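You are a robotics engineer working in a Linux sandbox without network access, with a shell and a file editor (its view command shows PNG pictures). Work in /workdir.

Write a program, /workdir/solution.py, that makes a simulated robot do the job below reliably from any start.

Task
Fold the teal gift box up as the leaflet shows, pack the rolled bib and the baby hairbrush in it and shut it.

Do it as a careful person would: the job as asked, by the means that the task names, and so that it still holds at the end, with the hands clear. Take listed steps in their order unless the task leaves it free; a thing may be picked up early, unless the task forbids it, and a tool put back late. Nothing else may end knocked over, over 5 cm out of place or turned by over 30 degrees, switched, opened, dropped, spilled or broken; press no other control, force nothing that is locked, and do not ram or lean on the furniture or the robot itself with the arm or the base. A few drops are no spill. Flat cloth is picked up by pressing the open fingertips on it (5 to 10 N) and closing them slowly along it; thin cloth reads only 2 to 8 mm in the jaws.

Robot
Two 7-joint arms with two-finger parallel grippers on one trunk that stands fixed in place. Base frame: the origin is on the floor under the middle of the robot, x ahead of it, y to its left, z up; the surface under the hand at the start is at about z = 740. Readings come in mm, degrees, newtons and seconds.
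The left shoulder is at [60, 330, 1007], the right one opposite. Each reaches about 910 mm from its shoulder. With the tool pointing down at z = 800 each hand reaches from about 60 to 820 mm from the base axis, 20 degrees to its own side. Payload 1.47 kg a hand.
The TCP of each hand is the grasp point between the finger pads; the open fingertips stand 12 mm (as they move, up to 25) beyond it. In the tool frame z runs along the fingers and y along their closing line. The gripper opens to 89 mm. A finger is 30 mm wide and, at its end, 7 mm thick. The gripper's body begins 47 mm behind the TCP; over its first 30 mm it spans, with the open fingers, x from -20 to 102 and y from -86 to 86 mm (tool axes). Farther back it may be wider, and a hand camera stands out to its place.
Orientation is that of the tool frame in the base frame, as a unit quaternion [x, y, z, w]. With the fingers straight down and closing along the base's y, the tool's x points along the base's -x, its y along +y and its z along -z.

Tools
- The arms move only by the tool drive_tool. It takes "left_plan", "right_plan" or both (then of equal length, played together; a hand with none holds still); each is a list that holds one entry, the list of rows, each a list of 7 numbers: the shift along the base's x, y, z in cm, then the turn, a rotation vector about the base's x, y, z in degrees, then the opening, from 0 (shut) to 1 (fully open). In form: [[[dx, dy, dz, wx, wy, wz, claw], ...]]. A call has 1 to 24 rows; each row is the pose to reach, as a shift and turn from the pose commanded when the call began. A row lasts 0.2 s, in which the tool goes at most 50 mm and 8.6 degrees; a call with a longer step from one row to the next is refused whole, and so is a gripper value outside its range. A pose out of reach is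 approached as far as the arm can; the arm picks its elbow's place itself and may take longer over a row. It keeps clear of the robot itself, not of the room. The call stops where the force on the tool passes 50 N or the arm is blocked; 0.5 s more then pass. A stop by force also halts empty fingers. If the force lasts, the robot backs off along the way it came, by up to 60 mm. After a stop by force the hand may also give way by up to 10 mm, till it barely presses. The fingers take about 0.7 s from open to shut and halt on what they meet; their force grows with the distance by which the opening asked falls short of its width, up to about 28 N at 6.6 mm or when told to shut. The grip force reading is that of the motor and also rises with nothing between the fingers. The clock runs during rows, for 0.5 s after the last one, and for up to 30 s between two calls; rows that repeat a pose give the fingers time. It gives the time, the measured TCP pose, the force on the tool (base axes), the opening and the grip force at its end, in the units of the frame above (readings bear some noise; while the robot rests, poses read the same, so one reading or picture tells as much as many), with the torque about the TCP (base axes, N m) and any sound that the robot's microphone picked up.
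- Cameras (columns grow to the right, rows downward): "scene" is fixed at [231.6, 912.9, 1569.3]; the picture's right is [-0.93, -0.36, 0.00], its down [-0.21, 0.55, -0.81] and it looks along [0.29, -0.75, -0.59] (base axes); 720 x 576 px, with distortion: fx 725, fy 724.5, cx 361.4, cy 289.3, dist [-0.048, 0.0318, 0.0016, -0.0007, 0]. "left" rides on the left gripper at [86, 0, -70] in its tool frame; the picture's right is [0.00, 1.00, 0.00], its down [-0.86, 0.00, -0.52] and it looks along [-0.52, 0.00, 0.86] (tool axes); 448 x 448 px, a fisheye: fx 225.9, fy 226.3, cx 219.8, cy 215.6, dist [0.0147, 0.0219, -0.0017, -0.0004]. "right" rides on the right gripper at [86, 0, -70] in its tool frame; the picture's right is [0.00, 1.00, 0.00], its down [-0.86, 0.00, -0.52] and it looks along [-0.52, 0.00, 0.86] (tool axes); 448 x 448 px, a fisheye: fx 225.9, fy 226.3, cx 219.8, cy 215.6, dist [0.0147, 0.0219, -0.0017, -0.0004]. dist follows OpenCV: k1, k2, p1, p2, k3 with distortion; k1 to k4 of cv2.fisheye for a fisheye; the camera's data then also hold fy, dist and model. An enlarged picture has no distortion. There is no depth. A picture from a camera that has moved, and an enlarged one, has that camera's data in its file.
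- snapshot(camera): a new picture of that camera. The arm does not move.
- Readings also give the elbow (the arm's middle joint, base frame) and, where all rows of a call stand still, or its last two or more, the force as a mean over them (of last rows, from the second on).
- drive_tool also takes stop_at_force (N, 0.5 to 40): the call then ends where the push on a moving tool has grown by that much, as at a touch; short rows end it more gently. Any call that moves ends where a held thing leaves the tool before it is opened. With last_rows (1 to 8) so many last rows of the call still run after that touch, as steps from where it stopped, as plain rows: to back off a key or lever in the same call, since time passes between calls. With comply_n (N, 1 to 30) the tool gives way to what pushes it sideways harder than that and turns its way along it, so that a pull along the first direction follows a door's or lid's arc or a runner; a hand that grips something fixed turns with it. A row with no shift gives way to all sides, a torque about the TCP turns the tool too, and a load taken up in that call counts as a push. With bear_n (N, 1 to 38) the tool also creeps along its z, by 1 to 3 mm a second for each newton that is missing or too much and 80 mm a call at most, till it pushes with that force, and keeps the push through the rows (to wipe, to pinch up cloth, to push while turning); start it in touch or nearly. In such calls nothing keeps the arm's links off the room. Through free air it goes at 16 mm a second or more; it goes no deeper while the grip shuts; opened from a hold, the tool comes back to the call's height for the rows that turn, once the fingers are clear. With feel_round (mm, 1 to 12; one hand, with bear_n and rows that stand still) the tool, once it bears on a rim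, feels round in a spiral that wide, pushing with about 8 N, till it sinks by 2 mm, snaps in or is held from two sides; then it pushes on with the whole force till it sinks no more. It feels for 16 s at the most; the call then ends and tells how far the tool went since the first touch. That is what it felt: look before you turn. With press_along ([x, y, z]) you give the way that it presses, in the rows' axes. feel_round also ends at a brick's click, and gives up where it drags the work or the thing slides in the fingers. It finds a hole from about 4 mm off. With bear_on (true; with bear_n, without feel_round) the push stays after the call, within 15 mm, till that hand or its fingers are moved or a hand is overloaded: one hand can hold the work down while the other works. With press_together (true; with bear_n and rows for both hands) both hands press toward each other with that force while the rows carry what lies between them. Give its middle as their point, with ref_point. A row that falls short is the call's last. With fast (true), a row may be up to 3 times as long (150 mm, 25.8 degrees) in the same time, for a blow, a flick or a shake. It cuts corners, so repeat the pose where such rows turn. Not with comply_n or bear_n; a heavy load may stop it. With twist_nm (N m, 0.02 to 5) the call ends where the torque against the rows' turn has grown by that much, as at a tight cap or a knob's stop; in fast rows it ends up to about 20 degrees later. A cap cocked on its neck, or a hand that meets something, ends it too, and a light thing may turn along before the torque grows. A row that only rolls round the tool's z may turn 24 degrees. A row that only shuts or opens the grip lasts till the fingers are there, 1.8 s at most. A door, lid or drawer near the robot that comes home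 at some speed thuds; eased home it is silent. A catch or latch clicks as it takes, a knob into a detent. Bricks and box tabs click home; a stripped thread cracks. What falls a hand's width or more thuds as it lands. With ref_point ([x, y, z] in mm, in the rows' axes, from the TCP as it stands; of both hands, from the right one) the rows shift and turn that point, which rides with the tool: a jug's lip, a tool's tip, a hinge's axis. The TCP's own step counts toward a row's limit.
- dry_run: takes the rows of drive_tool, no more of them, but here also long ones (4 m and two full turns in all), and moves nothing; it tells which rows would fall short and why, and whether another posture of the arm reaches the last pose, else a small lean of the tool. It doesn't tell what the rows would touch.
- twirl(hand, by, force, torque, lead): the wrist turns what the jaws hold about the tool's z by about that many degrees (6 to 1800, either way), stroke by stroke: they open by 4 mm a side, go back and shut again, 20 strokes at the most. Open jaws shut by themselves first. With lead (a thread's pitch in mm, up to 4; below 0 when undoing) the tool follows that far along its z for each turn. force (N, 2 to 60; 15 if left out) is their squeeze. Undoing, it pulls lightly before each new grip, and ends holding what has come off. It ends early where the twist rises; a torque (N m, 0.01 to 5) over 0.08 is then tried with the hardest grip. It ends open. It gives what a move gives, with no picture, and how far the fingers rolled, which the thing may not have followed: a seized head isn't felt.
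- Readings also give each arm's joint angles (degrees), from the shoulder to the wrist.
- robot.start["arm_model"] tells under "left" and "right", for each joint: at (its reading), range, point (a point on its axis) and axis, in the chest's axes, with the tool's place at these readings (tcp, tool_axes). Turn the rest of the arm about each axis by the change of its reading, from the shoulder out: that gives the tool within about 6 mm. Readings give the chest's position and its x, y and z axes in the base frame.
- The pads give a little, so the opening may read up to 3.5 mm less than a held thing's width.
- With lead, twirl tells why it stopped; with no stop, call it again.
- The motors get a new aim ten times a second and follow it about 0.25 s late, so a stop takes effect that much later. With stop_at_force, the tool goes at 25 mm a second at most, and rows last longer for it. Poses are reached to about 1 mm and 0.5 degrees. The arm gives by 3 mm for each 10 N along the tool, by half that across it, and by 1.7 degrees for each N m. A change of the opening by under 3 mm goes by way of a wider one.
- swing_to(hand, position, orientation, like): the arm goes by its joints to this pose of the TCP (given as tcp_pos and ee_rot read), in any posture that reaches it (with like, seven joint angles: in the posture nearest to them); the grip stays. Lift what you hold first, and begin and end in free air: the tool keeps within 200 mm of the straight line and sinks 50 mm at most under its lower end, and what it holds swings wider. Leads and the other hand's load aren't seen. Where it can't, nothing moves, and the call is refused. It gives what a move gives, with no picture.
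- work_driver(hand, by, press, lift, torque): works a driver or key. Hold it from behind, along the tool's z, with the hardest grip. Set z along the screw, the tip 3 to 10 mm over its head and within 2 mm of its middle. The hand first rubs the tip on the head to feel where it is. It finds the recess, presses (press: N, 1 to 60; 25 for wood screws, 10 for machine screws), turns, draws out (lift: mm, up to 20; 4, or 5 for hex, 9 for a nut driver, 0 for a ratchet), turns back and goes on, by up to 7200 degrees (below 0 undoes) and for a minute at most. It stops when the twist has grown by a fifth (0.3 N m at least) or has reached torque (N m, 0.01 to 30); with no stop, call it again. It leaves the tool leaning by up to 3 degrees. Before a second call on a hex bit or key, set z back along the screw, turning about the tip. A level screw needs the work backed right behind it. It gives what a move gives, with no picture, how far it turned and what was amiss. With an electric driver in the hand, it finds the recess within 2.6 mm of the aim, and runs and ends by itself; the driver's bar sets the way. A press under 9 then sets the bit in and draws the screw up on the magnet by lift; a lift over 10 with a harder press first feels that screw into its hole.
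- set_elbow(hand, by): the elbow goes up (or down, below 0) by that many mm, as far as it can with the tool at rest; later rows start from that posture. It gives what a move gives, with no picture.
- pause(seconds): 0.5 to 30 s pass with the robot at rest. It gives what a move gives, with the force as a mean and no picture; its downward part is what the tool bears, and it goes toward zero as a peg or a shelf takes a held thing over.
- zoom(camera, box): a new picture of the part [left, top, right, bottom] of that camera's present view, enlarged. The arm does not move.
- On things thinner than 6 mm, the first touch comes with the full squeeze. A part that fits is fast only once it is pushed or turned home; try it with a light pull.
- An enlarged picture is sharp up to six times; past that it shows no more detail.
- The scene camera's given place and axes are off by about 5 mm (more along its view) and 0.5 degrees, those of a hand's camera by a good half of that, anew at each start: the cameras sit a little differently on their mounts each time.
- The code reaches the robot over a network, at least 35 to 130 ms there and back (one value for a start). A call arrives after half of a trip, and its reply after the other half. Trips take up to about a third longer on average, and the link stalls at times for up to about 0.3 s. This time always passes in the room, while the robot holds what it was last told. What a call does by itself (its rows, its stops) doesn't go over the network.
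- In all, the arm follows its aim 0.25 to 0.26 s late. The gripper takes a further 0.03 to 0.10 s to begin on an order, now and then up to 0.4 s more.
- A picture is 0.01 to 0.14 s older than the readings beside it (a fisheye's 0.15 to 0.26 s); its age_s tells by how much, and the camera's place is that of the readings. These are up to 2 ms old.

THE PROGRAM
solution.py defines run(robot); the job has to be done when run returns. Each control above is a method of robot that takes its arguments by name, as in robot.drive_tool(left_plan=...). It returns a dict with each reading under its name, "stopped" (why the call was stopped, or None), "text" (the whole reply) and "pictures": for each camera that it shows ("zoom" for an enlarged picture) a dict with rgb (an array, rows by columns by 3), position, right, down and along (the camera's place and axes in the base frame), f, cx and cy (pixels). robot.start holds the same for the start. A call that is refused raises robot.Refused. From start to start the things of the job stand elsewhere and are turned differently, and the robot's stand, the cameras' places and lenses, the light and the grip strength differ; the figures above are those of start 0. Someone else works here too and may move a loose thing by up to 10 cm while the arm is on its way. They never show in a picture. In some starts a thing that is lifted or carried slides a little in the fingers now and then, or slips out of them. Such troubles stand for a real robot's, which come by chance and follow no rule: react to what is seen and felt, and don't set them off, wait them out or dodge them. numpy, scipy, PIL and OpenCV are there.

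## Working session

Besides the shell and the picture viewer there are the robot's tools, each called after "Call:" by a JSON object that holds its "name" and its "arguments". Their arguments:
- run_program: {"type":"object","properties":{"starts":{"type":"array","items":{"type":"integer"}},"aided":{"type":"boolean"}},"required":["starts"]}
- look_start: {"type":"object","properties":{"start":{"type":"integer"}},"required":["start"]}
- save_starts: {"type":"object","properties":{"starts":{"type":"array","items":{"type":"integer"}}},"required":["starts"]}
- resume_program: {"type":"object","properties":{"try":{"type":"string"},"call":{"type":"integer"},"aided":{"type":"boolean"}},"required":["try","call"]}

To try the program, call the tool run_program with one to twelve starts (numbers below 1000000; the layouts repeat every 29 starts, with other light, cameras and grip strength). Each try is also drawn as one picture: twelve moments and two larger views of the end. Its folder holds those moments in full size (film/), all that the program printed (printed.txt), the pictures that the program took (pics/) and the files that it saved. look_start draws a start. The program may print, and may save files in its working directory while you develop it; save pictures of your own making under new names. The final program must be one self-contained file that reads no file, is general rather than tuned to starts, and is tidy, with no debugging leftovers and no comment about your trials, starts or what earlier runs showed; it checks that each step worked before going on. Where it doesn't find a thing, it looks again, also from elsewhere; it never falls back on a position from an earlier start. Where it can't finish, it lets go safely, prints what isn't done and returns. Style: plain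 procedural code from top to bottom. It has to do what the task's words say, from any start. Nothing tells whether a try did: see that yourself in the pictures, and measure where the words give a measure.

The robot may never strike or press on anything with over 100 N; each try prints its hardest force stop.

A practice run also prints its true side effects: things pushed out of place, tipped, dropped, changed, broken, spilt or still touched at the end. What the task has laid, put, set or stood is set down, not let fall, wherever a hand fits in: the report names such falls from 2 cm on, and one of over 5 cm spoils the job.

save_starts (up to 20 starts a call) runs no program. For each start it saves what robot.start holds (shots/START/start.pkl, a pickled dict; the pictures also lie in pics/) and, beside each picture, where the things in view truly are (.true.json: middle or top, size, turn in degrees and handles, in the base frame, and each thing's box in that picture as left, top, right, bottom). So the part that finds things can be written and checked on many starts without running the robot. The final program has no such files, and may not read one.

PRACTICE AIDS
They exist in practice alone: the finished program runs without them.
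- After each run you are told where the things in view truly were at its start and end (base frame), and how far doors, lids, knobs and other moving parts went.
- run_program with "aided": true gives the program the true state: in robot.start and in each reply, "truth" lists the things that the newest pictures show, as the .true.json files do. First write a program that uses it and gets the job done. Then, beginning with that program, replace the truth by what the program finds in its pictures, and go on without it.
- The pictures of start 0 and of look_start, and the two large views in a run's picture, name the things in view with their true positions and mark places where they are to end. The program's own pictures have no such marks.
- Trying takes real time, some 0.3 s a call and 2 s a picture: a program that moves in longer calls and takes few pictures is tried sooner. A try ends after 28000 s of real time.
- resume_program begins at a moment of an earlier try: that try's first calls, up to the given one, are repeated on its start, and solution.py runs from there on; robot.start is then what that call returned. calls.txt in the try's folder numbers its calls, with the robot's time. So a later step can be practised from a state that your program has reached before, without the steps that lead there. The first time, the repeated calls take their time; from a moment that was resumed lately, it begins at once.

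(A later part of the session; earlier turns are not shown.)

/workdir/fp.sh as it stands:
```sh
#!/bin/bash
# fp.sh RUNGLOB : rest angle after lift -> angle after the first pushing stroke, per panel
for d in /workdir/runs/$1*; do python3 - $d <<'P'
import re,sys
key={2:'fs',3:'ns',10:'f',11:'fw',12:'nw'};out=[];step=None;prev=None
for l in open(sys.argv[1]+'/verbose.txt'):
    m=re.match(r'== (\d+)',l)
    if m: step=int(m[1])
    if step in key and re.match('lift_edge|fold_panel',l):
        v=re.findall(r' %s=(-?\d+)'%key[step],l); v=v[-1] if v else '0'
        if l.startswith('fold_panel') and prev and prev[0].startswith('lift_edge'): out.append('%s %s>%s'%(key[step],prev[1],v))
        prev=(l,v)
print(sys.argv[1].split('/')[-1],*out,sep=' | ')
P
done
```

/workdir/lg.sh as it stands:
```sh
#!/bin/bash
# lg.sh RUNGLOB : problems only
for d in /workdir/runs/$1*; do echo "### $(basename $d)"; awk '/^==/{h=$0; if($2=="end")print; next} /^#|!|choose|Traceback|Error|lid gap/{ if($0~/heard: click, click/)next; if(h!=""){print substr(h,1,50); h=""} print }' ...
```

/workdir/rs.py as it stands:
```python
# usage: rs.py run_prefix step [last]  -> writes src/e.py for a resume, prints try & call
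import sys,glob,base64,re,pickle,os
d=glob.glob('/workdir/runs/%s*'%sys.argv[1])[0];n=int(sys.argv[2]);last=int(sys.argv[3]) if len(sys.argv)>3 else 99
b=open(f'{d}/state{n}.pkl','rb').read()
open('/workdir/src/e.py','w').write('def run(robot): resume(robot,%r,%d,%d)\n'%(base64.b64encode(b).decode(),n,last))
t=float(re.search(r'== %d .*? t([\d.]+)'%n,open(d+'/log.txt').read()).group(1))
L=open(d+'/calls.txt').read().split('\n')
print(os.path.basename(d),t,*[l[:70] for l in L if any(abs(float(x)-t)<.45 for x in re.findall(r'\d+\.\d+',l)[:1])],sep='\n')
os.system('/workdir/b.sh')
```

Call:
{"name": "run_program", "arguments": {"starts": [12,27,6,7,8,11,15,20], "aided": true}}

```text
start 12: the program ran to its end; ended at 664 s after 347 calls; force stops 0; side effects: none; picture: runs/070_start12/film.png
truly, at the start (base frame, mm): teal gift box middle [503.0, -10.0, 741.0], turned 37.0 degrees; rolled bib middle [467.0, 364.0, 753.0], turned 4.0 degrees; teal gift box inside top [502.0, -9.0, 743.0], turned 37.0 degrees; baby hairbrush middle [622.0, -309.0, 752.0], turned -151.0 degrees; teal gift box left front ear middle [467.0, -166.0, 741.0], turned to -0.0 degrees (shut 90.0, open 0.0); teal gift box left side middle [405.0, -85.0, 741.0], turned to 0.0 degrees (shut 90.0, open 0.0); teal gift box right lid wing middle [469.0, 221.0, 741.0], turned to 0.0 degrees (shut 90.0, open 0.0); teal gift box lid middle [381.0, 150.0, 741.0], turned to -0.0 degrees (shut 90.0, open 0.0); teal gift box lid flap middle [325.0, 225.0, 741.0], turned to 0.0 degrees (shut 90.0, open 0.0); thumb nut middle [425.0, -410.0, 748.0], turned 90.0 degrees; teal gift box back wall middle [440.0, 72.0, 741.0], turned to -0.0 degrees (shut 90.0, open 0.0); teal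 gift box right back ear middle [539.0, 146.0, 741.0], turned to 0.0 degrees (shut 90.0, open 0.0); teal gift box front wall middle [565.0, -93.0, 741.0], turned to -0.0 degrees (shut 90.0, open 0.0); teal gift box wall top middle [583.0, -116.0, 741.0], turned to -0.0 degrees (shut 90.0, open 0.0); teal gift box inner wall middle [601.0, -140.0, 741.0], turned to -0.0 degrees (shut 90.0, open 0.0); teal gift box left lid wing middle [290.0, 85.0, 741.0], turned to 0.0 degrees (shut 90.0, open 0.0)
truly, at the end (base frame, mm): teal gift box wall top middle [540.0, -88.0, 795.0], turned to 88.7 degrees (shut 90.0, open 0.0); teal gift box lid middle [526.0, -9.0, 794.0], turned to 92.4 degrees (shut 90.0, open 0.0); teal gift box lid flap middle [538.0, -80.0, 771.0], turned to 86.8 degrees (shut 90.0, open 0.0); teal gift box inner wall middle [539.0, -85.0, 769.0], turned to 91.1 degrees (shut 90.0, open 0.0); teal gift box front wall middle [540.0, -91.0, 768.0], turned to 89.5 degrees (shut 90.0, open 0.0); teal gift box left lid wing middle [436.0, -27.0, 774.0], turned to 90.3 degrees (shut 90.0, open 0.0); teal gift box left side middle [432.0, -32.0, 768.0], turned to 89.4 degrees (shut 90.0, open 0.0); teal gift box back wall middle [515.0, 61.0, 768.0], turned to 88.0 degrees (shut 90.0, open 0.0); teal gift box right side middle [623.0, 1.0, 768.0], turned to 89.4 degrees (shut 90.0, open 0.0); leaflet middle [808.0, 99.0, 873.0], turned -84.0 degrees; plain roller middle [580.0, -418.0, 760.0], turned -90.0 degrees; thumb nut middle [425.0, -410.0, 748.0], turned 90.0 degrees
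truly, parts that move: teal gift box left front ear turns from 90 (shut) to 0 (open) degrees: -0 at the start, -11.9 to 143.1 on the way, 89.6 at the end; teal gift box left side turns from 90 (shut) to 0 (open) degrees: 0 at the start, 0 to 140.4 on the way, 89.4 at the end; teal gift box right lid wing turns from 90 (shut) to 0 (open) degrees: 0 at the start, 0 to 162.4 on the way, 93 at the end; teal gift box lid turns from 90 (shut) to 0 (open) degrees: -0 at the start, -4.2 to 92.4 on the way, 92.4 at the end; teal gift box lid flap turns from 90 (shut) to 0 (open) degrees: 0 at the start, 0 to 111.8 on the way, 86.8 at the end; teal gift box back wall turns from 90 (shut) to 0 (open) degrees: -0 at the start, -0.1 to 90.6 on the way, 88 at the end; teal gift box right back ear turns from 90 (shut) to 0 (open) degrees: 0 at the start, -13 to 163.7 on the way, 93.1 at the end; teal gift box front wall turns from 90 (shut) to 0 (open) degrees: -0 at the start, -0 to 90.5 on the way, 89.5 at the end

start 27: the program ran to its end; ended at 727 s after 392 calls; force stops 0; side effects: none; picture: runs/070_start27/film.png
truly, at the start (base frame, mm): teal gift box middle [597.0, 54.0, 741.0], turned -27.0 degrees; rolled bib middle [492.0, 385.0, 753.0], turned 168.0 degrees; teal gift box inside top [598.0, 55.0, 743.0], turned -27.0 degrees; baby hairbrush middle [696.0, -206.0, 752.0], turned 130.0 degrees; teal gift box left lid wing middle [590.0, 287.0, 741.0], turned to 0.0 degrees (shut 90.0, open 0.0); teal gift box left back ear middle [534.0, 201.0, 741.0], turned to 0.0 degrees (shut 90.0, open 0.0); teal gift box right front ear middle [660.0, -94.0, 741.0], turned to -0.0 degrees (shut 90.0, open 0.0); teal gift box lid middle [689.0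, 233.0, 741.0], turned to 0.0 degrees (shut 90.0, open 0.0); teal gift box back wall middle [644.0, 146.0, 741.0], turned to -0.0 degrees (shut 90.0, open 0.0); teal gift box inner wall middle [523.0, -91.0, 741.0], turned to -0.0 degrees (shut 90.0, open 0.0); teal gift box lid flap middle [731.0, 316.0, 741.0], turned to 0.0 degrees (shut 90.0, open 0.0); teal gift box wall top middle [536.0, -65.0, 741.0], turned to -0.0 degrees (shut 90.0, open 0.0); teal gift box front wall middle [550.0, -38.0, 741.0], turned to -0.0 degrees (shut 90.0, open 0.0); teal gift box left side middle [487.0, 110.0, 741.0], turned to 0.0 degrees (shut 90.0, open 0.0); teal gift box right side middle [706.0, -3.0, 741.0], turned to 0.0 degrees (shut 90.0, open 0.0); teal gift box right lid wing middle [790.0, 184.0, 741.0], turned to 0.0 degrees (shut 90.0, open 0.0)
truly, at the end (base frame, mm): teal gift box wall top middle [547.0, -25.0, 795.0], turned to 89.6 degrees (shut 90.0, open 0.0); teal gift box lid middle [560.0, 54.0, 794.0], turned to 92.5 degrees (shut 90.0, open 0.0); teal gift box lid flap middle [549.0, -17.0, 771.0], turned to 86.9 degrees (shut 90.0, open 0.0); teal gift box inner wall middle [548.0, -22.0, 768.0], turned to 90.0 degrees (shut 90.0, open 0.0); teal gift box front wall middle [547.0, -29.0, 768.0], turned to 89.5 degrees (shut 90.0, open 0.0); teal gift box right side middle [654.0, 32.0, 768.0], turned to 89.4 degrees (shut 90.0, open 0.0); teal gift box left lid wing middle [468.0, 65.0, 774.0], turned to 89.6 degrees (shut 90.0, open 0.0); teal gift box back wall middle [571.0, 124.0, 768.0], turned to 87.9 degrees (shut 90.0, open 0.0); teal gift box left side middle [463.0, 62.0, 768.0], turned to 89.4 degrees (shut 90.0, open 0.0); leaflet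 middle [913.0, -47.0, 873.0], turned -86.0 degrees
truly, parts that move: teal gift box left lid wing turns from 90 (shut) to 0 (open) degrees: 0 at the start, 0 to 156.7 on the way, 89.6 at the end; teal gift box left back ear turns from 90 (shut) to 0 (open) degrees: 0 at the start, -10.9 to 165.3 on the way, 92 at the end; teal gift box right front ear turns from 90 (shut) to 0 (open) degrees: -0 at the start, -9.2 to 140.1 on the way, 89.6 at the end; teal gift box lid turns from 90 (shut) to 0 (open) degrees: 0 at the start, -2.1 to 92.5 on the way, 92.5 at the end; teal gift box back wall turns from 90 (shut) to 0 (open) degrees: -0 at the start, -0.3 to 90.6 on the way, 87.9 at the end; teal gift box inner wall turns from 90 (shut) to 0 (open) degrees: -0 at the start, -0 to 108.7 on the way, 90 at the end; teal gift box lid flap turns from 90 (shut) to 0 (open) degrees: 0 at the start, -0.1 to 105.4 on the way, 86.9 at the end; teal gift box wall top turns from 90 (shut) to 0 (open) degrees: -0 at the start, -0.1 to 151 on the way, 89.6 at the end

start 6: the program ran to its end; ended at 744 s after 403 calls; force stops 0; side effects: none; picture: runs/070_start6/film.png
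truly, at the start (base frame, mm): teal gift box middle [615.0, -50.0, 741.0], turned 25.0 degrees; rolled bib middle [620.0, 327.0, 753.0], turned -6.0 degrees; teal gift box inside top [614.0, -49.0, 743.0], turned 25.0 degrees; baby hairbrush middle [542.0, -436.0, 752.0], turned 175.0 degrees; teal gift box lid middle [528.0, 132.0, 741.0], turned to 0.0 degrees (shut 90.0, open 0.0); teal gift box left lid wing middle [426.0, 87.0, 741.0], turned to 0.0 degrees (shut 90.0, open 0.0); teal gift box lid flap middle [488.0, 216.0, 741.0], turned to 0.0 degrees (shut 90.0, open 0.0); teal gift box back wall middle [570.0, 43.0, 741.0], turned to -0.0 degrees (shut 90.0, open 0.0); teal gift box left back ear middle [460.0, -10.0, 741.0], turned to 0.0 degrees (shut 90.0, open 0.0); teal gift box right lid wing middle [628.0, 183.0, 741.0], turned to 0.0 degrees (shut 90.0, open 0.0); teal gift box left front ear middle [548.0, -195.0, 741.0], turned to -0.0 degrees (shut 90.0, open 0.0); teal gift box left side middle [503.0, -103.0, 741.0], turned to 0.0 degrees (shut 90.0, open 0.0); teal gift box right back ear middle [682.0, 95.0, 741.0], turned to 0.0 degrees (shut 90.0, open 0.0); teal gift box right side middle [726.0, 3.0, 741.0], turned to 0.0 degrees (shut 90.0, open 0.0); teal gift box front wall middle [659.0, -143.0, 741.0], turned to -0.0 degrees (shut 90.0, open 0.0); teal gift box wall top middle [672.0, -170.0, 741.0], turned to -0.0 degrees (shut 90.0, open 0.0)
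truly, at the end (base frame, mm): teal gift box wall top middle [581.0, -135.0, 795.0], turned to 89.1 degrees (shut 90.0, open 0.0); teal gift box lid middle [579.0, -55.0, 794.0], turned to 92.1 degrees (shut 90.0, open 0.0); teal gift box lid flap middle [581.0, -128.0, 772.0], turned to 87.2 degrees (shut 90.0, open 0.0); teal gift box inner wall middle [581.0, -132.0, 769.0], turned to 90.6 degrees (shut 90.0, open 0.0); teal gift box front wall middle [581.0, -139.0, 768.0], turned to 89.5 degrees (shut 90.0, open 0.0); teal gift box left lid wing middle [487.0, -61.0, 774.0], turned to 89.7 degrees (shut 90.0, open 0.0); teal gift box left side middle [482.0, -65.0, 768.0], turned to 89.3 degrees (shut 90.0, open 0.0); teal gift box back wall middle [577.0, 16.0, 768.0], turned to 88.0 degrees (shut 90.0, open 0.0); teal gift box right side middle [676.0, -59.0, 768.0], turned to 89.3 degrees (shut 90.0, open 0.0); leaflet middle [909.0, 41.0, 873.0], turned -92.0 degrees
truly, parts that move: teal gift box lid turns from 90 (shut) to 0 (open) degrees: 0 at the start, -7.8 to 92.1 on the way, 92.1 at the end; teal gift box left lid wing turns from 90 (shut) to 0 (open) degrees: 0 at the start, 0 to 156.6 on the way, 89.7 at the end; teal gift box lid flap turns from 90 (shut) to 0 (open) degrees: 0 at the start, -0.1 to 110.7 on the way, 87.2 at the end; teal gift box back wall turns from 90 (shut) to 0 (open) degrees: -0 at the start, -0.3 to 90.6 on the way, 88 at the end; teal gift box left back ear turns from 90 (shut) to 0 (open) degrees: 0 at the start, -14.9 to 163.8 on the way, 92.9 at the end; teal gift box right lid wing turns from 90 (shut) to 0 (open) degrees: 0 at the start, 0 to 162.7 on the way, 93.2 at the end; teal gift box left front ear turns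 from 90 (shut) to 0 (open) degrees: -0 at the start, -15 to 143.9 on the way, 89.6 at the end; teal gift box left side turns from 90 (shut) to 0 (open) degrees: 0 at the start, 0 to 141.9 on the way, 89.3 at the end

start 7: the program ran to its end; ended at 653 s after 359 calls; force stops 0; side effects: none; picture: runs/070_start7/film.png
truly, at the start (base frame, mm): teal gift box middle [470.0, -46.0, 741.0], turned -22.0 degrees; rolled bib middle [552.0, 326.0, 753.0], turned 173.0 degrees; teal gift box inside top [470.0, -44.0, 743.0], turned -22.0 degrees; baby hairbrush middle [686.0, -206.0, 752.0], turned -120.0 degrees; teal gift box left lid wing middle [442.0, 186.0, 741.0], turned to 0.0 degrees (shut 90.0, open 0.0); teal gift box lid flap middle [580.0, 227.0, 741.0], turned to 0.0 degrees (shut 90.0, open 0.0); teal gift box lid middle [545.0, 141.0, 741.0], turned to 0.0 degrees (shut 90.0, open 0.0); teal gift box inner wall middle [409.0, -196.0, 741.0], turned to -0.0 degrees (shut 90.0, open 0.0); teal gift box wall top middle [420.0, -169.0, 741.0], turned to -0.0 degrees (shut 90.0, open 0.0); teal gift box left back ear middle [394.0, 95.0, 741.0], turned to 0.0 degrees (shut 90.0, open 0.0); teal gift box front wall middle [431.0, -142.0, 741.0], turned to -0.0 degrees (shut 90.0, open 0.0); teal gift box back wall middle [508.0, 50.0, 741.0], turned to -0.0 degrees (shut 90.0, open 0.0); teal gift box right front ear middle [545.0, -187.0, 741.0], turned to -0.0 degrees (shut 90.0, open 0.0); teal gift box left front ear middle [317.0, -95.0, 741.0], turned to -0.0 degrees (shut 90.0, open 0.0); teal gift box right lid wing middle [650.0, 102.0, 741.0], turned to 0.0 degrees (shut 90.0, open 0.0); teal gift box right side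 middle [584.0, -92.0, 741.0], turned to 0.0 degrees (shut 90.0, open 0.0)
truly, at the end (base frame, mm): teal gift box wall top middle [499.0, -130.0, 795.0], turned to 90.2 degrees (shut 90.0, open 0.0); teal gift box lid middle [503.0, -50.0, 794.0], turned to 92.4 degrees (shut 90.0, open 0.0); teal gift box lid flap middle [500.0, -122.0, 772.0], turned to 87.2 degrees (shut 90.0, open 0.0); teal gift box inner wall middle [499.0, -127.0, 768.0], turned to 89.2 degrees (shut 90.0, open 0.0); teal gift box front wall middle [499.0, -134.0, 768.0], turned to 89.5 degrees (shut 90.0, open 0.0); teal gift box right side middle [599.0, -61.0, 768.0], turned to 89.3 degrees (shut 90.0, open 0.0); teal gift box back wall middle [506.0, 21.0, 768.0], turned to 87.8 degrees (shut 90.0, open 0.0); teal gift box left side middle [406.0, -53.0, 768.0], turned to 89.3 degrees (shut 90.0, open 0.0); leaflet middle [860.0, 33.0, 873.0], turned -89.0 degrees; plain roller middle [580.0, -468.0, 760.0], turned -90.0 degrees; thumb nut middle [425.0, -460.0, 748.0], turned 90.0 degrees
truly, parts that move: teal gift box left lid wing turns from 90 (shut) to 0 (open) degrees: 0 at the start, 0 to 159.5 on the way, 91.2 at the end; teal gift box lid flap turns from 90 (shut) to 0 (open) degrees: 0 at the start, -0.1 to 111.2 on the way, 87.2 at the end; teal gift box lid turns from 90 (shut) to 0 (open) degrees: 0 at the start, -2.1 to 92.4 on the way, 92.4 at the end; teal gift box inner wall turns from 90 (shut) to 0 (open) degrees: -0 at the start, -0 to 108.9 on the way, 89.2 at the end; teal gift box wall top turns from 90 (shut) to 0 (open) degrees: -0 at the start, -0.1 to 154.9 on the way, 90.2 at the end; teal gift box left back ear turns from 90 (shut) to 0 (open) degrees: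 0 at the start, -11.9 to 162.8 on the way, 91 at the end; teal gift box front wall turns from 90 (shut) to 0 (open) degrees: -0 at the start, -0 to 90.5 on the way, 89.5 at the end; teal gift box back wall turns from 90 (shut) to 0 (open) degrees: -0 at the start, -0.1 to 90.6 on the way, 87.8 at the end

start 8: the program ran to its end; ended at 688 s after 369 calls; force stops 0; side effects: none; picture: runs/070_start8/film.png
truly, at the start (base frame, mm): teal gift box middle [615.0, 3.0, 741.0], turned 30.0 degrees; rolled bib middle [571.0, 394.0, 753.0], turned -66.0 degrees; teal gift box inside top [614.0, 4.0, 743.0], turned 30.0 degrees; baby hairbrush middle [564.0, -323.0, 752.0], turned 150.0 degrees; teal gift box left lid wing middle [415.0, 123.0, 741.0], turned to 0.0 degrees (shut 90.0, open 0.0); teal gift box lid flap middle [467.0, 258.0, 741.0], turned to 0.0 degrees (shut 90.0, open 0.0); teal gift box lid middle [514.0, 177.0, 741.0], turned to -0.0 degrees (shut 90.0, open 0.0); teal gift box left back ear middle [457.0, 30.0, 741.0], turned to 0.0 degrees (shut 90.0, open 0.0); teal gift box back wall middle [563.0, 92.0, 741.0], turned to -0.0 degrees (shut 90.0, open 0.0); teal gift box right lid wing middle [609.0, 236.0, 741.0], turned to 0.0 degrees (shut 90.0, open 0.0); teal gift box left front ear middle [560.0, -148.0, 741.0], turned to -0.0 degrees (shut 90.0, open 0.0); teal gift box left side middle [508.0, -59.0, 741.0], turned to 0.0 degrees (shut 90.0, open 0.0); teal gift box right back ear middle [670.0, 153.0, 741.0], turned to 0.0 degrees (shut 90.0, open 0.0); teal gift box front wall middle [667.0, -86.0, 741.0], turned to -0.0 degrees (shut 90.0, open 0.0); teal gift box wall top middle [682.0, -112.0,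 741.0], turned to -0.0 degrees (shut 90.0, open 0.0); teal gift box inner wall middle [696.0, -138.0, 741.0], turned to -0.0 degrees (shut 90.0, open 0.0)
truly, at the end (base frame, mm): teal gift box wall top middle [569.0, -113.0, 795.0], turned to 90.2 degrees (shut 90.0, open 0.0); teal gift box lid middle [565.0, -32.0, 794.0], turned to 92.9 degrees (shut 90.0, open 0.0); teal gift box lid flap middle [569.0, -105.0, 771.0], turned to 86.5 degrees (shut 90.0, open 0.0); teal gift box inner wall middle [569.0, -109.0, 768.0], turned to 89.4 degrees (shut 90.0, open 0.0); teal gift box front wall middle [569.0, -116.0, 768.0], turned to 89.5 degrees (shut 90.0, open 0.0); teal gift box left lid wing middle [473.0, -40.0, 774.0], turned to 89.8 degrees (shut 90.0, open 0.0); teal gift box left side middle [469.0, -44.0, 768.0], turned to 89.4 degrees (shut 90.0, open 0.0); teal gift box back wall middle [562.0, 38.0, 768.0], turned to 87.6 degrees (shut 90.0, open 0.0); teal gift box right side middle [662.0, -35.0, 768.0], turned to 89.4 degrees (shut 90.0, open 0.0); thumb nut middle [525.0, -460.0, 748.0], turned 90.0 degrees; leaflet middle [956.0, 75.0, 873.0], turned -90.0 degrees
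truly, parts that move: teal gift box left lid wing turns from 90 (shut) to 0 (open) degrees: 0 at the start, 0 to 156.9 on the way, 89.8 at the end; teal gift box lid flap turns from 90 (shut) to 0 (open) degrees: 0 at the start, -0.1 to 112.6 on the way, 86.5 at the end; teal gift box lid turns from 90 (shut) to 0 (open) degrees: -0 at the start, -2.4 to 92.9 on the way, 92.9 at the end; teal gift box left back ear turns from 90 (shut) to 0 (open) degrees: 0 at the start, -12.6 to 163.3 on the way, 89.6 at the end; teal gift box back wall turns from 90 (shut) to 0 (open) degrees: -0 at the start, -0.1 to 90.6 on the way, 87.6 at the end; teal gift box right lid wing turns from 90 (shut) to 0 (open) degrees: 0 at the start, 0 to 161.8 on the way, 92.6 at the end; teal gift box left front ear turns from 90 (shut) to 0 (open) degrees: -0 at the start, -12.6 to 143.1 on the way, 89.6 at the end; teal gift box left side turns from 90 (shut) to 0 (open) degrees: 0 at the start, 0 to 140.7 on the way, 89.4 at the end

start 11: the program ran to its end; ended at 728 s after 386 calls; force stops 0; side effects: none; picture: runs/070_start11/film.png
truly, at the start (base frame, mm): teal gift box middle [617.0, -91.0, 741.0], turned 18.0 degrees; rolled bib middle [868.0, 241.0, 753.0], turned -46.0 degrees; teal gift box inside top [616.0, -89.0, 743.0], turned 18.0 degrees; baby hairbrush middle [692.0, -413.0, 752.0], turned -55.0 degrees; teal gift box left front ear middle [532.0, -226.0, 741.0], turned to -0.0 degrees (shut 90.0, open 0.0); teal gift box inner wall middle [667.0, -245.0, 741.0], turned to -0.0 degrees (shut 90.0, open 0.0); teal gift box wall top middle [658.0, -217.0, 741.0], turned to -0.0 degrees (shut 90.0, open 0.0); teal gift box front wall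 middle [649.0, -189.0, 741.0], turned to -0.0 degrees (shut 90.0, open 0.0); thumb nut middle [575.0, -560.0, 748.0], turned 90.0 degrees; teal gift box left side middle [500.0, -129.0, 741.0], turned to 0.0 degrees (shut 90.0, open 0.0); thumb nut middle [575.0, -622.0, 748.0], turned 90.0 degrees; plain roller middle [730.0, -569.0, 760.0], turned -90.0 degrees; teal gift box right front ear middle [766.0, -150.0, 741.0], turned to -0.0 degrees (shut 90.0, open 0.0); plain roller middle [730.0, -629.0, 760.0], turned -90.0 degrees; thumb nut middle [575.0, -684.0, 748.0], turned 90.0 degrees
truly, at the end (base frame, mm): teal gift box middle [588.0, -113.0, 741.0], turned 1.0 degrees; teal gift box wall top middle [590.0, -186.0, 795.0], turned to 89.6 degrees (shut 90.0, open 0.0); teal gift box lid middle [588.0, -106.0, 794.0], turned to 92.3 degrees (shut 90.0, open 0.0); teal gift box lid flap middle [589.0, -179.0, 772.0], turned to 86.3 degrees (shut 90.0, open 0.0); teal gift box inner wall middle [590.0, -183.0, 768.0], turned to 90.8 degrees (shut 90.0, open 0.0); teal gift box front wall middle [590.0, -190.0, 768.0], turned to 89.5 degrees (shut 90.0, open 0.0); teal gift box left side middle [491.0, -115.0, 768.0], turned to 89.3 degrees (shut 90.0, open 0.0); teal gift box back wall middle [587.0, -35.0, 768.0], turned to 87.9 degrees (shut 90.0, open 0.0); teal gift box right side middle [685.0, -111.0, 768.0], turned to 89.3 degrees (shut 90.0, open 0.0)
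truly, parts that move: teal gift box left front ear turns from 90 (shut) to 0 (open) degrees: -0 at the start, -18.7 to 140.5 on the way, 89.6 at the end; teal gift box inner wall turns from 90 (shut) to 0 (open) degrees: -0 at the start, -0 to 107.6 on the way, 90.8 at the end; teal gift box wall top turns from 90 (shut) to 0 (open) degrees: -0 at the start, -0.1 to 155.3 on the way, 89.6 at the end; teal gift box front wall turns from 90 (shut) to 0 (open) degrees: -0 at the start, -0 to 90.5 on the way, 89.5 at the end; teal gift box left side turns from 90 (shut) to 0 (open) degrees: 0 at the start, -0.5 to 142.9 on the way, 89.3 at the end; teal gift box right front ear turns from 90 (shut) to 0 (open) degrees: -0 at the start, -9.2 to 142.8 on the way, 89.6 at the end; teal gift box lid flap turns from 90 (shut) to 0 (open) degrees: 0 at the start, -0.1 to 109 on the way, 86.3 at the end; teal gift box lid turns from 90 (shut) to 0 (open) degrees: -0 at the start, -9.3 to 92.3 on the way, 92.3 at the end

start 15: the program ran to its end; ended at 662 s after 361 calls; force stops 0; side effects: none; picture: runs/070_start15/film.png
truly, at the start (base frame, mm): teal gift box middle [554.0, -5.0, 741.0], turned 172.0 degrees; rolled bib middle [500.0, 287.0, 753.0], turned 72.0 degrees; teal gift box inside top [554.0, -6.0, 743.0], turned 172.0 degrees; baby hairbrush middle [588.0, -407.0, 752.0], turned 108.0 degrees; teal gift box inner wall middle [577.0, 156.0, 741.0], turned to -0.0 degrees (shut 90.0, open 0.0); teal gift box wall top middle [573.0, 127.0, 741.0], turned to -0.0 degrees (shut 90.0, open 0.0); teal gift box front wall middle [569.0, 98.0, 741.0], turned to -0.0 degrees (shut 90.0, open 0.0); teal gift box left front ear middle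 [690.0, 80.0, 741.0], turned to -0.0 degrees (shut 90.0, open 0.0); teal gift box right front ear middle [447.0, 114.0, 741.0], turned to -0.0 degrees (shut 90.0, open 0.0); thumb nut middle [475.0, -634.0, 748.0], turned 90.0 degrees; thumb nut middle [475.0, -572.0, 748.0], turned 90.0 degrees; thumb nut middle [475.0, -696.0, 748.0], turned 90.0 degrees; thumb nut middle [475.0, -510.0, 748.0], turned 90.0 degrees; teal gift box left side middle [676.0, -22.0, 741.0], turned to 0.0 degrees (shut 90.0, open 0.0); teal gift box right side middle [432.0, 12.0, 741.0], turned to 0.0 degrees (shut 90.0, open 0.0); plain roller middle [630.0, -638.0, 760.0], turned -90.0 degrees
truly, at the end (base frame, mm): teal gift box wall top middle [560.0, 101.0, 795.0], turned to 90.0 degrees (shut 90.0, open 0.0); teal gift box lid middle [558.0, 20.0, 794.0], turned to 92.3 degrees (shut 90.0, open 0.0); teal gift box lid flap middle [560.0, 93.0, 772.0], turned to 86.9 degrees (shut 90.0, open 0.0); teal gift box inner wall middle [560.0, 97.0, 768.0], turned to 89.8 degrees (shut 90.0, open 0.0); teal gift box front wall middle [560.0, 104.0, 768.0], turned to 89.5 degrees (shut 90.0, open 0.0); teal gift box right lid wing middle [466.0, 26.0, 774.0], turned to 89.4 degrees (shut 90.0, open 0.0); teal gift box right side middle [462.0, 29.0, 768.0], turned to 89.3 degrees (shut 90.0, open 0.0); teal gift box back wall middle [556.0, -51.0, 768.0], turned to 87.9 degrees (shut 90.0, open 0.0); teal gift box left side middle [655.0, 25.0, 768.0], turned to 89.3 degrees (shut 90.0, open 0.0); leaflet middle [903.0, -29.0, 873.0], turned -94.0 degrees; plain roller middle [630.0, -518.0, 760.0], turned -90.0 degrees; thumb nut middle [475.0, -510.0, 748.0], turned 90.0 degrees
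truly, parts that move: teal gift box inner wall turns from 90 (shut) to 0 (open) degrees: -0 at the start, -0 to 108.4 on the way, 89.8 at the end; teal gift box wall top turns from 90 (shut) to 0 (open) degrees: -0 at the start, -0.1 to 154.3 on the way, 90 at the end; teal gift box front wall turns from 90 (shut) to 0 (open) degrees: -0 at the start, -0 to 90.5 on the way, 89.5 at the end; teal gift box left front ear turns from 90 (shut) to 0 (open) degrees: -0 at the start, -12.1 to 142.1 on the way, 89.6 at the end; teal gift box right front ear turns from 90 (shut) to 0 (open) degrees: -0 at the start, -13.2 to 141.2 on the way, 89.6 at the end; teal gift box left side turns from 90 (shut) to 0 (open) degrees: 0 at the start, 0 to 140.5 on the way, 89.3 at the end; teal gift box right side turns from 90 (shut) to 0 (open) degrees: 0 at the start, 0 to 141 on the way, 89.3 at the end; teal gift box lid flap turns from 90 (shut) to 0 (open) degrees: 0 at the start, -0.1 to 113 on the way, 86.9 at the end

start 20: the program ran to its end; ended at 649 s after 348 calls; force stops 0; side effects: none; picture: runs/070_start20/film.png
truly, at the start (base frame, mm): teal gift box middle [616.0, 114.0, 741.0], turned 166.0 degrees; rolled bib middle [632.0, 421.0, 753.0], turned 106.0 degrees; teal gift box inside top [616.0, 113.0, 743.0], turned 166.0 degrees; baby hairbrush middle [633.0, -307.0, 752.0], turned -141.0 degrees; teal gift box right front ear middle [521.0, 243.0, 741.0], turned to -0.0 degrees (shut 90.0, open 0.0); teal gift box right side middle [497.0, 143.0, 741.0], turned to 0.0 degrees (shut 90.0, open 0.0); teal gift box right lid wing middle [459.0, -58.0, 741.0], turned to 0.0 degrees (shut 90.0, open 0.0); teal gift box right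 back ear middle [473.0, 44.0, 741.0], turned to 0.0 degrees (shut 90.0, open 0.0); teal gift box front wall middle [641.0, 215.0, 741.0], turned to -0.0 degrees (shut 90.0, open 0.0); teal gift box wall top middle [648.0, 244.0, 741.0], turned to -0.0 degrees (shut 90.0, open 0.0); teal gift box inner wall middle [655.0, 272.0, 741.0], turned to -0.0 degrees (shut 90.0, open 0.0); teal gift box lid flap middle [547.0, -172.0, 741.0], turned to 0.0 degrees (shut 90.0, open 0.0); teal gift box lid middle [569.0, -81.0, 741.0], turned to 0.0 degrees (shut 90.0, open 0.0); teal gift box back wall middle [592.0, 14.0, 741.0], turned to -0.0 degrees (shut 90.0, open 0.0); teal gift box left front ear middle [760.0, 185.0, 741.0], turned to -0.0 degrees (shut 90.0, open 0.0); teal gift box left lid wing middle [677.0, -111.0, 741.0], turned to 0.0 degrees (shut 90.0, open 0.0)
truly, at the end (base frame, mm): teal gift box wall top middle [582.0, 185.0, 795.0], turned to 88.6 degrees (shut 90.0, open 0.0); teal gift box lid middle [576.0, 105.0, 794.0], turned to 92.5 degrees (shut 90.0, open 0.0); teal gift box lid flap middle [582.0, 177.0, 772.0], turned to 86.3 degrees (shut 90.0, open 0.0); teal gift box inner wall middle [582.0, 182.0, 769.0], turned to 91.5 degrees (shut 90.0, open 0.0); teal gift box front wall middle [583.0, 188.0, 768.0], turned to 89.5 degrees (shut 90.0, open 0.0); teal gift box right lid wing middle [485.0, 116.0, 774.0], turned to 90.3 degrees (shut 90.0, open 0.0); teal gift box right side middle [480.0, 120.0, 768.0], turned to 89.3 degrees (shut 90.0, open 0.0); teal gift box back wall middle [570.0, 34.0, 768.0], turned to 87.8 degrees (shut 90.0, open 0.0); teal gift box left side middle [673.0, 104.0, 768.0], turned to 89.3 degrees (shut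 90.0, open 0.0); thumb nut middle [525.0, -410.0, 748.0], turned 90.0 degrees; plain roller middle [680.0, -419.0, 760.0], turned -90.0 degrees
truly, parts that move: teal gift box right front ear turns from 90 (shut) to 0 (open) degrees: -0 at the start, -14.2 to 142.3 on the way, 89.6 at the end; teal gift box right side turns from 90 (shut) to 0 (open) degrees: 0 at the start, 0 to 141.5 on the way, 89.3 at the end; teal gift box right lid wing turns from 90 (shut) to 0 (open) degrees: 0 at the start, 0 to 159 on the way, 90.3 at the end; teal gift box right back ear turns from 90 (shut) to 0 (open) degrees: 0 at the start, -14.1 to 164.6 on the way, 91.4 at the end; teal gift box front wall turns from 90 (shut) to 0 (open) degrees: -0 at the start, -0 to 90.5 on the way, 89.5 at the end; teal gift box wall top turns from 90 (shut) to 0 (open) degrees: -0 at the start, -0.1 to 155.5 on the way, 88.6 at the end; teal gift box inner wall turns from 90 (shut) to 0 (open) degrees: -0 at the start, -0 to 109.1 on the way, 91.5 at the end; teal gift box lid flap turns from 90 (shut) to 0 (open) degrees: 0 at the start, 0 to 111.5 on the way, 86.3 at the end
```

```bash
cd /workdir; cp -r src /tmp/src_070; ./lg.sh 070 | grep -v -E 'choose|lid gap|^== (1|18|end) |folded, packed'; ./fp.sh 070; grep -h -B1 "lid gap" runs/070*/log.txt | grep see | cut -c1-140 | head -6
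```

```text
### 070_start11
### 070_start12
### 070_start15
### 070_start20
### 070_start27
== 3 fold the near side up t120.6 |box 0 1 1 y0.5 
# Could not fold the near side up: the near side stays at only 20 degrees
### 070_start6
== 16 pack the hairbrush t549.5 |box 0 2 1 y0.5 t0
# Could not pack the hairbrush: the brush is not between the fingers
# Could not pack the hairbrush: a hand was stopped in row 13 (right hand): the held thing left the tool
### 070_start7
### 070_start8
070_start11 | fs 20>58 | ns 20>60 | f 21>51 | fw 20>60 | nw 21>40
070_start12 | fs 20>60 | ns 19>57 | f 22>52 | fw 20>58 | nw 20>39
070_start15 | fs 20>60 | ns 19>58 | f 20>50 | fw 20>61 | nw 20>39
070_start20 | fs 20>58 | ns 19>57 | f 21>52 | fw 20>60 | nw 20>41
070_start27 | fs 20>47 | ns 18>19 | f 21>50 | fw 19>59 | nw 19>35
070_start6 | fs 19>57 | ns 20>56 | f 20>49 | fw 20>58 | nw 20>40
070_start7 | fs 20>62 | ns 19>58 | f 22>51 | fw 20>58 | nw 19>51
070_start8 | fs 20>46 | ns 22>58 | f 21>48 | fw 18>58 | nw 20>39
  see(lid_gap) t662 [ 588.  -109.4    1.5] n582 mis 0/1853 0/1672 err 2.0 -0.5 y0.5 bw=33/35 lid=4/-0 f=61/58
  see(lid_gap) t728 [ 588.5 -114.     1.4] n324 mis 0/795 0/1401 err 0.4 -1.0 y0.4 bw=87/88 lid=91/92 f=88/86
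  see(lid_gap) t597 [527.2 -15.9   9.2] n602 mis 0/1770 0/1758 err 0.4 1.0 y0.2 bw=33/35 lid=4/-0 f=61/58
  see(lid_gap) t664 [527.6 -13.9   9.4] n378 mis 0/817 0/1436 err 1.0 2.0 y-0.6 bw=89/88 lid=91/92 f=88/87
  see(lid_gap) t598 [558.2  26.8  -1.6] n592 mis 0/1645 0/1757 err 0.2 0.2 y-0.6 bw=31/35 lid=6/-0 f=59/58
  see(lid_gap) t662 [558.1  26.8  -1.5] n354 mis 0/1315 0/789 err 0.1 0.2 y-0.5 bw=89/88 lid=91/92 f=88/87
```

```bash
cd /workdir; python3 rs.py 070_start27 3 4; cat >> src/e.py <<'E'
_move=move
def move(targets,**k):
    f=sys._getframe(1)
    if f.f_code.co_name=='fold_panel' and len(list(targets.values())[0])==7 and k.get('hold')==2:
        (h,ps),=targets.items()
        for p in ps: _move({h:p},hold=1)
        return False
    return _move(targets,**k)
E
./b.sh
```

```text
04:15:42
070_start27
120.6
71 120.6 s drive_tool
72 120.7 s snapshot
04:15:42
```

Call:
{"name": "resume_program", "arguments": {"try": "070_start27", "call": 72, "aided": true}}

```text
start 27: the program ran to its end; ended at 157 s after 19 calls; force stops 0; side effects: gift box is still touched; picture: runs/071_start27/film.png
truly, at the start (base frame, mm): teal gift box middle [597.0, 54.0, 741.0], turned -27.0 degrees; rolled bib middle [492.0, 385.0, 753.0], turned 168.0 degrees; teal gift box inside top [598.0, 55.0, 743.0], turned -27.0 degrees; baby hairbrush middle [696.0, -206.0, 752.0], turned 130.0 degrees; teal gift box left lid wing middle [590.0, 287.0, 741.0], turned to 0.0 degrees (shut 90.0, open 0.0); teal gift box left back ear middle [534.0, 201.0, 741.0], turned to 0.0 degrees (shut 90.0, open 0.0); teal gift box right front ear middle [660.0, -94.0, 741.0], turned to -0.0 degrees (shut 90.0, open 0.0); teal gift box lid middle [689.0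, 233.0, 741.0], turned to 0.0 degrees (shut 90.0, open 0.0); teal gift box back wall middle [644.0, 146.0, 741.0], turned to -0.0 degrees (shut 90.0, open 0.0); teal gift box inner wall middle [523.0, -91.0, 741.0], turned to -0.0 degrees (shut 90.0, open 0.0); teal gift box lid flap middle [731.0, 316.0, 741.0], turned to 0.0 degrees (shut 90.0, open 0.0); teal gift box wall top middle [536.0, -65.0, 741.0], turned to -0.0 degrees (shut 90.0, open 0.0); teal gift box front wall middle [550.0, -38.0, 741.0], turned to -0.0 degrees (shut 90.0, open 0.0); teal gift box left side middle [487.0, 110.0, 741.0], turned to 0.0 degrees (shut 90.0, open 0.0); teal gift box right side middle [706.0, -3.0, 741.0], turned to 0.0 degrees (shut 90.0, open 0.0); teal gift box right lid wing middle [790.0, 184.0, 741.0], turned to 0.0 degrees (shut 90.0, open 0.0)
truly, at the end (base frame, mm): teal gift box middle [561.0, 50.0, 741.0], turned -9.0 degrees; rolled bib middle [504.0, 440.0, 753.0], turned -179.0 degrees; teal gift box inside top [561.0, 52.0, 743.0], turned -9.0 degrees; baby hairbrush middle [696.0, -206.0, 752.0], turned 130.0 degrees; teal gift box back wall middle [577.0, 152.0, 741.0], turned to 0.1 degrees (shut 90.0, open 0.0); teal gift box left side middle [462.0, 66.0, 768.0], turned to 82.3 degrees (shut 90.0, open 0.0); teal gift box right side middle [660.0, 35.0, 768.0], turned to 81.8 degrees (shut 90.0, open 0.0); teal gift box front wall middle [545.0, -52.0, 742.0], turned to 0.0 degrees (shut 90.0, open 0.0); teal gift box left back ear middle [478.0, 167.0, 768.0], turned to -0.5 degrees (shut 90.0, open 0.0); teal gift box right back ear middle [676.0, 136.0, 768.0], turned to -0.7 degrees (shut 90.0, open 0.0); teal gift box wall top middle [541.0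, -81.0, 742.0], turned to -0.1 degrees (shut 90.0, open 0.0); teal gift box left front ear middle [446.0, -35.0, 768.0], turned to -0.5 degrees (shut 90.0, open 0.0); teal gift box right front ear middle [645.0, -66.0, 768.0], turned to -0.7 degrees (shut 90.0, open 0.0); teal gift box inner wall middle [536.0, -110.0, 742.0], turned to 0.0 degrees (shut 90.0, open 0.0); teal gift box lid middle [592.0, 249.0, 742.0], turned to -0.1 degrees (shut 90.0, open 0.0); teal gift box left lid wing middle [482.0, 270.0, 742.0], turned to 0.1 degrees (shut 90.0, open 0.0)
truly, parts that move: teal gift box left lid wing turns from 90 (shut) to 0 (open) degrees: 0 at the start, 0 to 0.1 on the way, 0.1 at the end; teal gift box left back ear turns from 90 (shut) to 0 (open) degrees: 0 at the start, -10.6 to 0.1 on the way, -0.5 at the end; teal gift box right front ear turns from 90 (shut) to 0 (open) degrees: -0 at the start, -9.2 to -0 on the way, -0.7 at the end; teal gift box lid turns from 90 (shut) to 0 (open) degrees: 0 at the start, -0.1 to 0 on the way, -0.1 at the end; teal gift box back wall turns from 90 (shut) to 0 (open) degrees: -0 at the start, -0 to 0.1 on the way, 0.1 at the end; teal gift box inner wall turns from 90 (shut) to 0 (open) degrees: -0 at the start, -0 to 0.1 on the way, 0 at the end; teal gift box lid flap turns from 90 (shut) to 0 (open) degrees: 0 at the start, -0.1 to 0 on the way, -0 at the end; teal gift box wall top turns from 90 (shut) to 0 (open) degrees: -0 at the start, -0.1 to -0 on the way, -0.1 at the end
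```

```bash
cd /workdir; cut -c1-150 runs/071_start27/verbose.txt | head -24
```

```text
== 3 fold the near side up t120.7 |box 0 1 1 y0.5 t0 fs=82
move:1589 t123|F -162.5 -7.4 13.0 F -0 -0 -0|L 0.8 6.1 8.8 F -3 -3 26 |box 0 1 1 y0.5 t0 fs=82
move:1589 t125|F -155.9 -5.5 5.1 F -3 -1 5|L 0.8 6.1 8.8 F -2 -2 24 |box 0 1 1 y0.5 t0 fs=82
move:1589 t126|F -155.1 -5.6 5.1 F -8 -2 6|L 0.8 6.1 8.7 F 2 -0 26 |box 0 1 1 y0.5 t0 fs=82
move:1589 t128|F -154.5 -5.6 5.2 F -12 2 1|L 0.8 6.1 8.7 F 5 -2 27 |box 0 1 1 y0.5 t0 fs=82
move:1589 t132|F -147.4 -5.7 29.0 F -11 2 1|L 1.0 6.1 8.7 F 5 1 27 |box 0 1 1 y0.5 t0 ns=28 fs=82
move:1589 t134|F -137.9 -5.8 41.6 F -11 0 5|L 1.0 6.1 8.7 F 6 -1 26 |box 0 1 1 y0.5 t0 ns=45 fs=82
move:1589 t136|F -171.2 -6.3 6.8 F -0 -0 0|L 1.0 6.1 8.8 F -1 -2 26 |box 0 1 1 y0.5 t0 ns=18 fs=82
move:1587 t136|F -157.9 -4.6 11.2 F -11 -2 2|L 1.9 6.5 8.8 F 1 -1 23 |box 1 1 1 y0.5 t0 ns=20 fs=82
move:1587 t138|F -156.5 -4.5 13.0 F -11 -1 3|L 2.4 6.7 8.8 F 2 -1 23 |box 2 2 1 y0.5 t0 ns=22 fs=82
move:1587 t138|F -153.4 -4.5 20.2 F -8 -3 3|L 2.6 6.7 8.8 F 2 -1 23 |box 2 2 1 y0.5 t0 ns=31 fs=82
move:1587 t140|F -149.8 -4.3 25.6 F -7 -2 2|L 2.6 6.7 8.8 F 2 -0 23 |box 2 2 1 y0.5 t0 ns=38 fs=82
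move:1587 t140|F -146.3 -4.4 29.8 F -5 1 2|L 2.6 6.7 8.8 F 1 -1 23 |box 2 2 1 y0.5 t0 ns=44 fs=82
move:1587 t142|F -141.5 -4.7 34.6 F -5 1 0|L 2.6 6.7 8.8 F 2 -1 22 |box 2 2 1 y0.5 t0 ns=51 fs=82
move:1587 t142|F -136.1 -4.6 38.6 F -3 -0 -1|L 2.6 6.7 8.8 F 1 -1 24 |box 2 2 1 y0.5 t0 ns=58 fs=82
move:1589 t146|F -67.1 -6.2 33.9 F -3 -1 6|L 2.6 6.7 8.8 F 2 -1 24 |box 2 2 1 y0.5 t0 ns=139 nfe=-8 nbe=-8 fs=82
move:1589 t155|F -131.6 -5.4 104.1 F 1 0 0|L 2.7 6.7 8.8 F 2 -0 22 |box 2 2 1 y0.5 t0 ns=82 fs=82
move:1589 t157|F 0.0 -67.8 220.9 F 0 -0 0|L 2.7 6.7 8.8 F 1 -0 23 |box 2 2 1 y0.5 t0 ns=82 fs=82
  see(fold_panel) t157 [560.3  48.9  -9.1] n466 mis 4/3209 err -0.5 -1.2 y-0.1 fs=81/82 ns=82/82
== end |box 1 1 1 y0.1 t0 ns=82 fs=82
```

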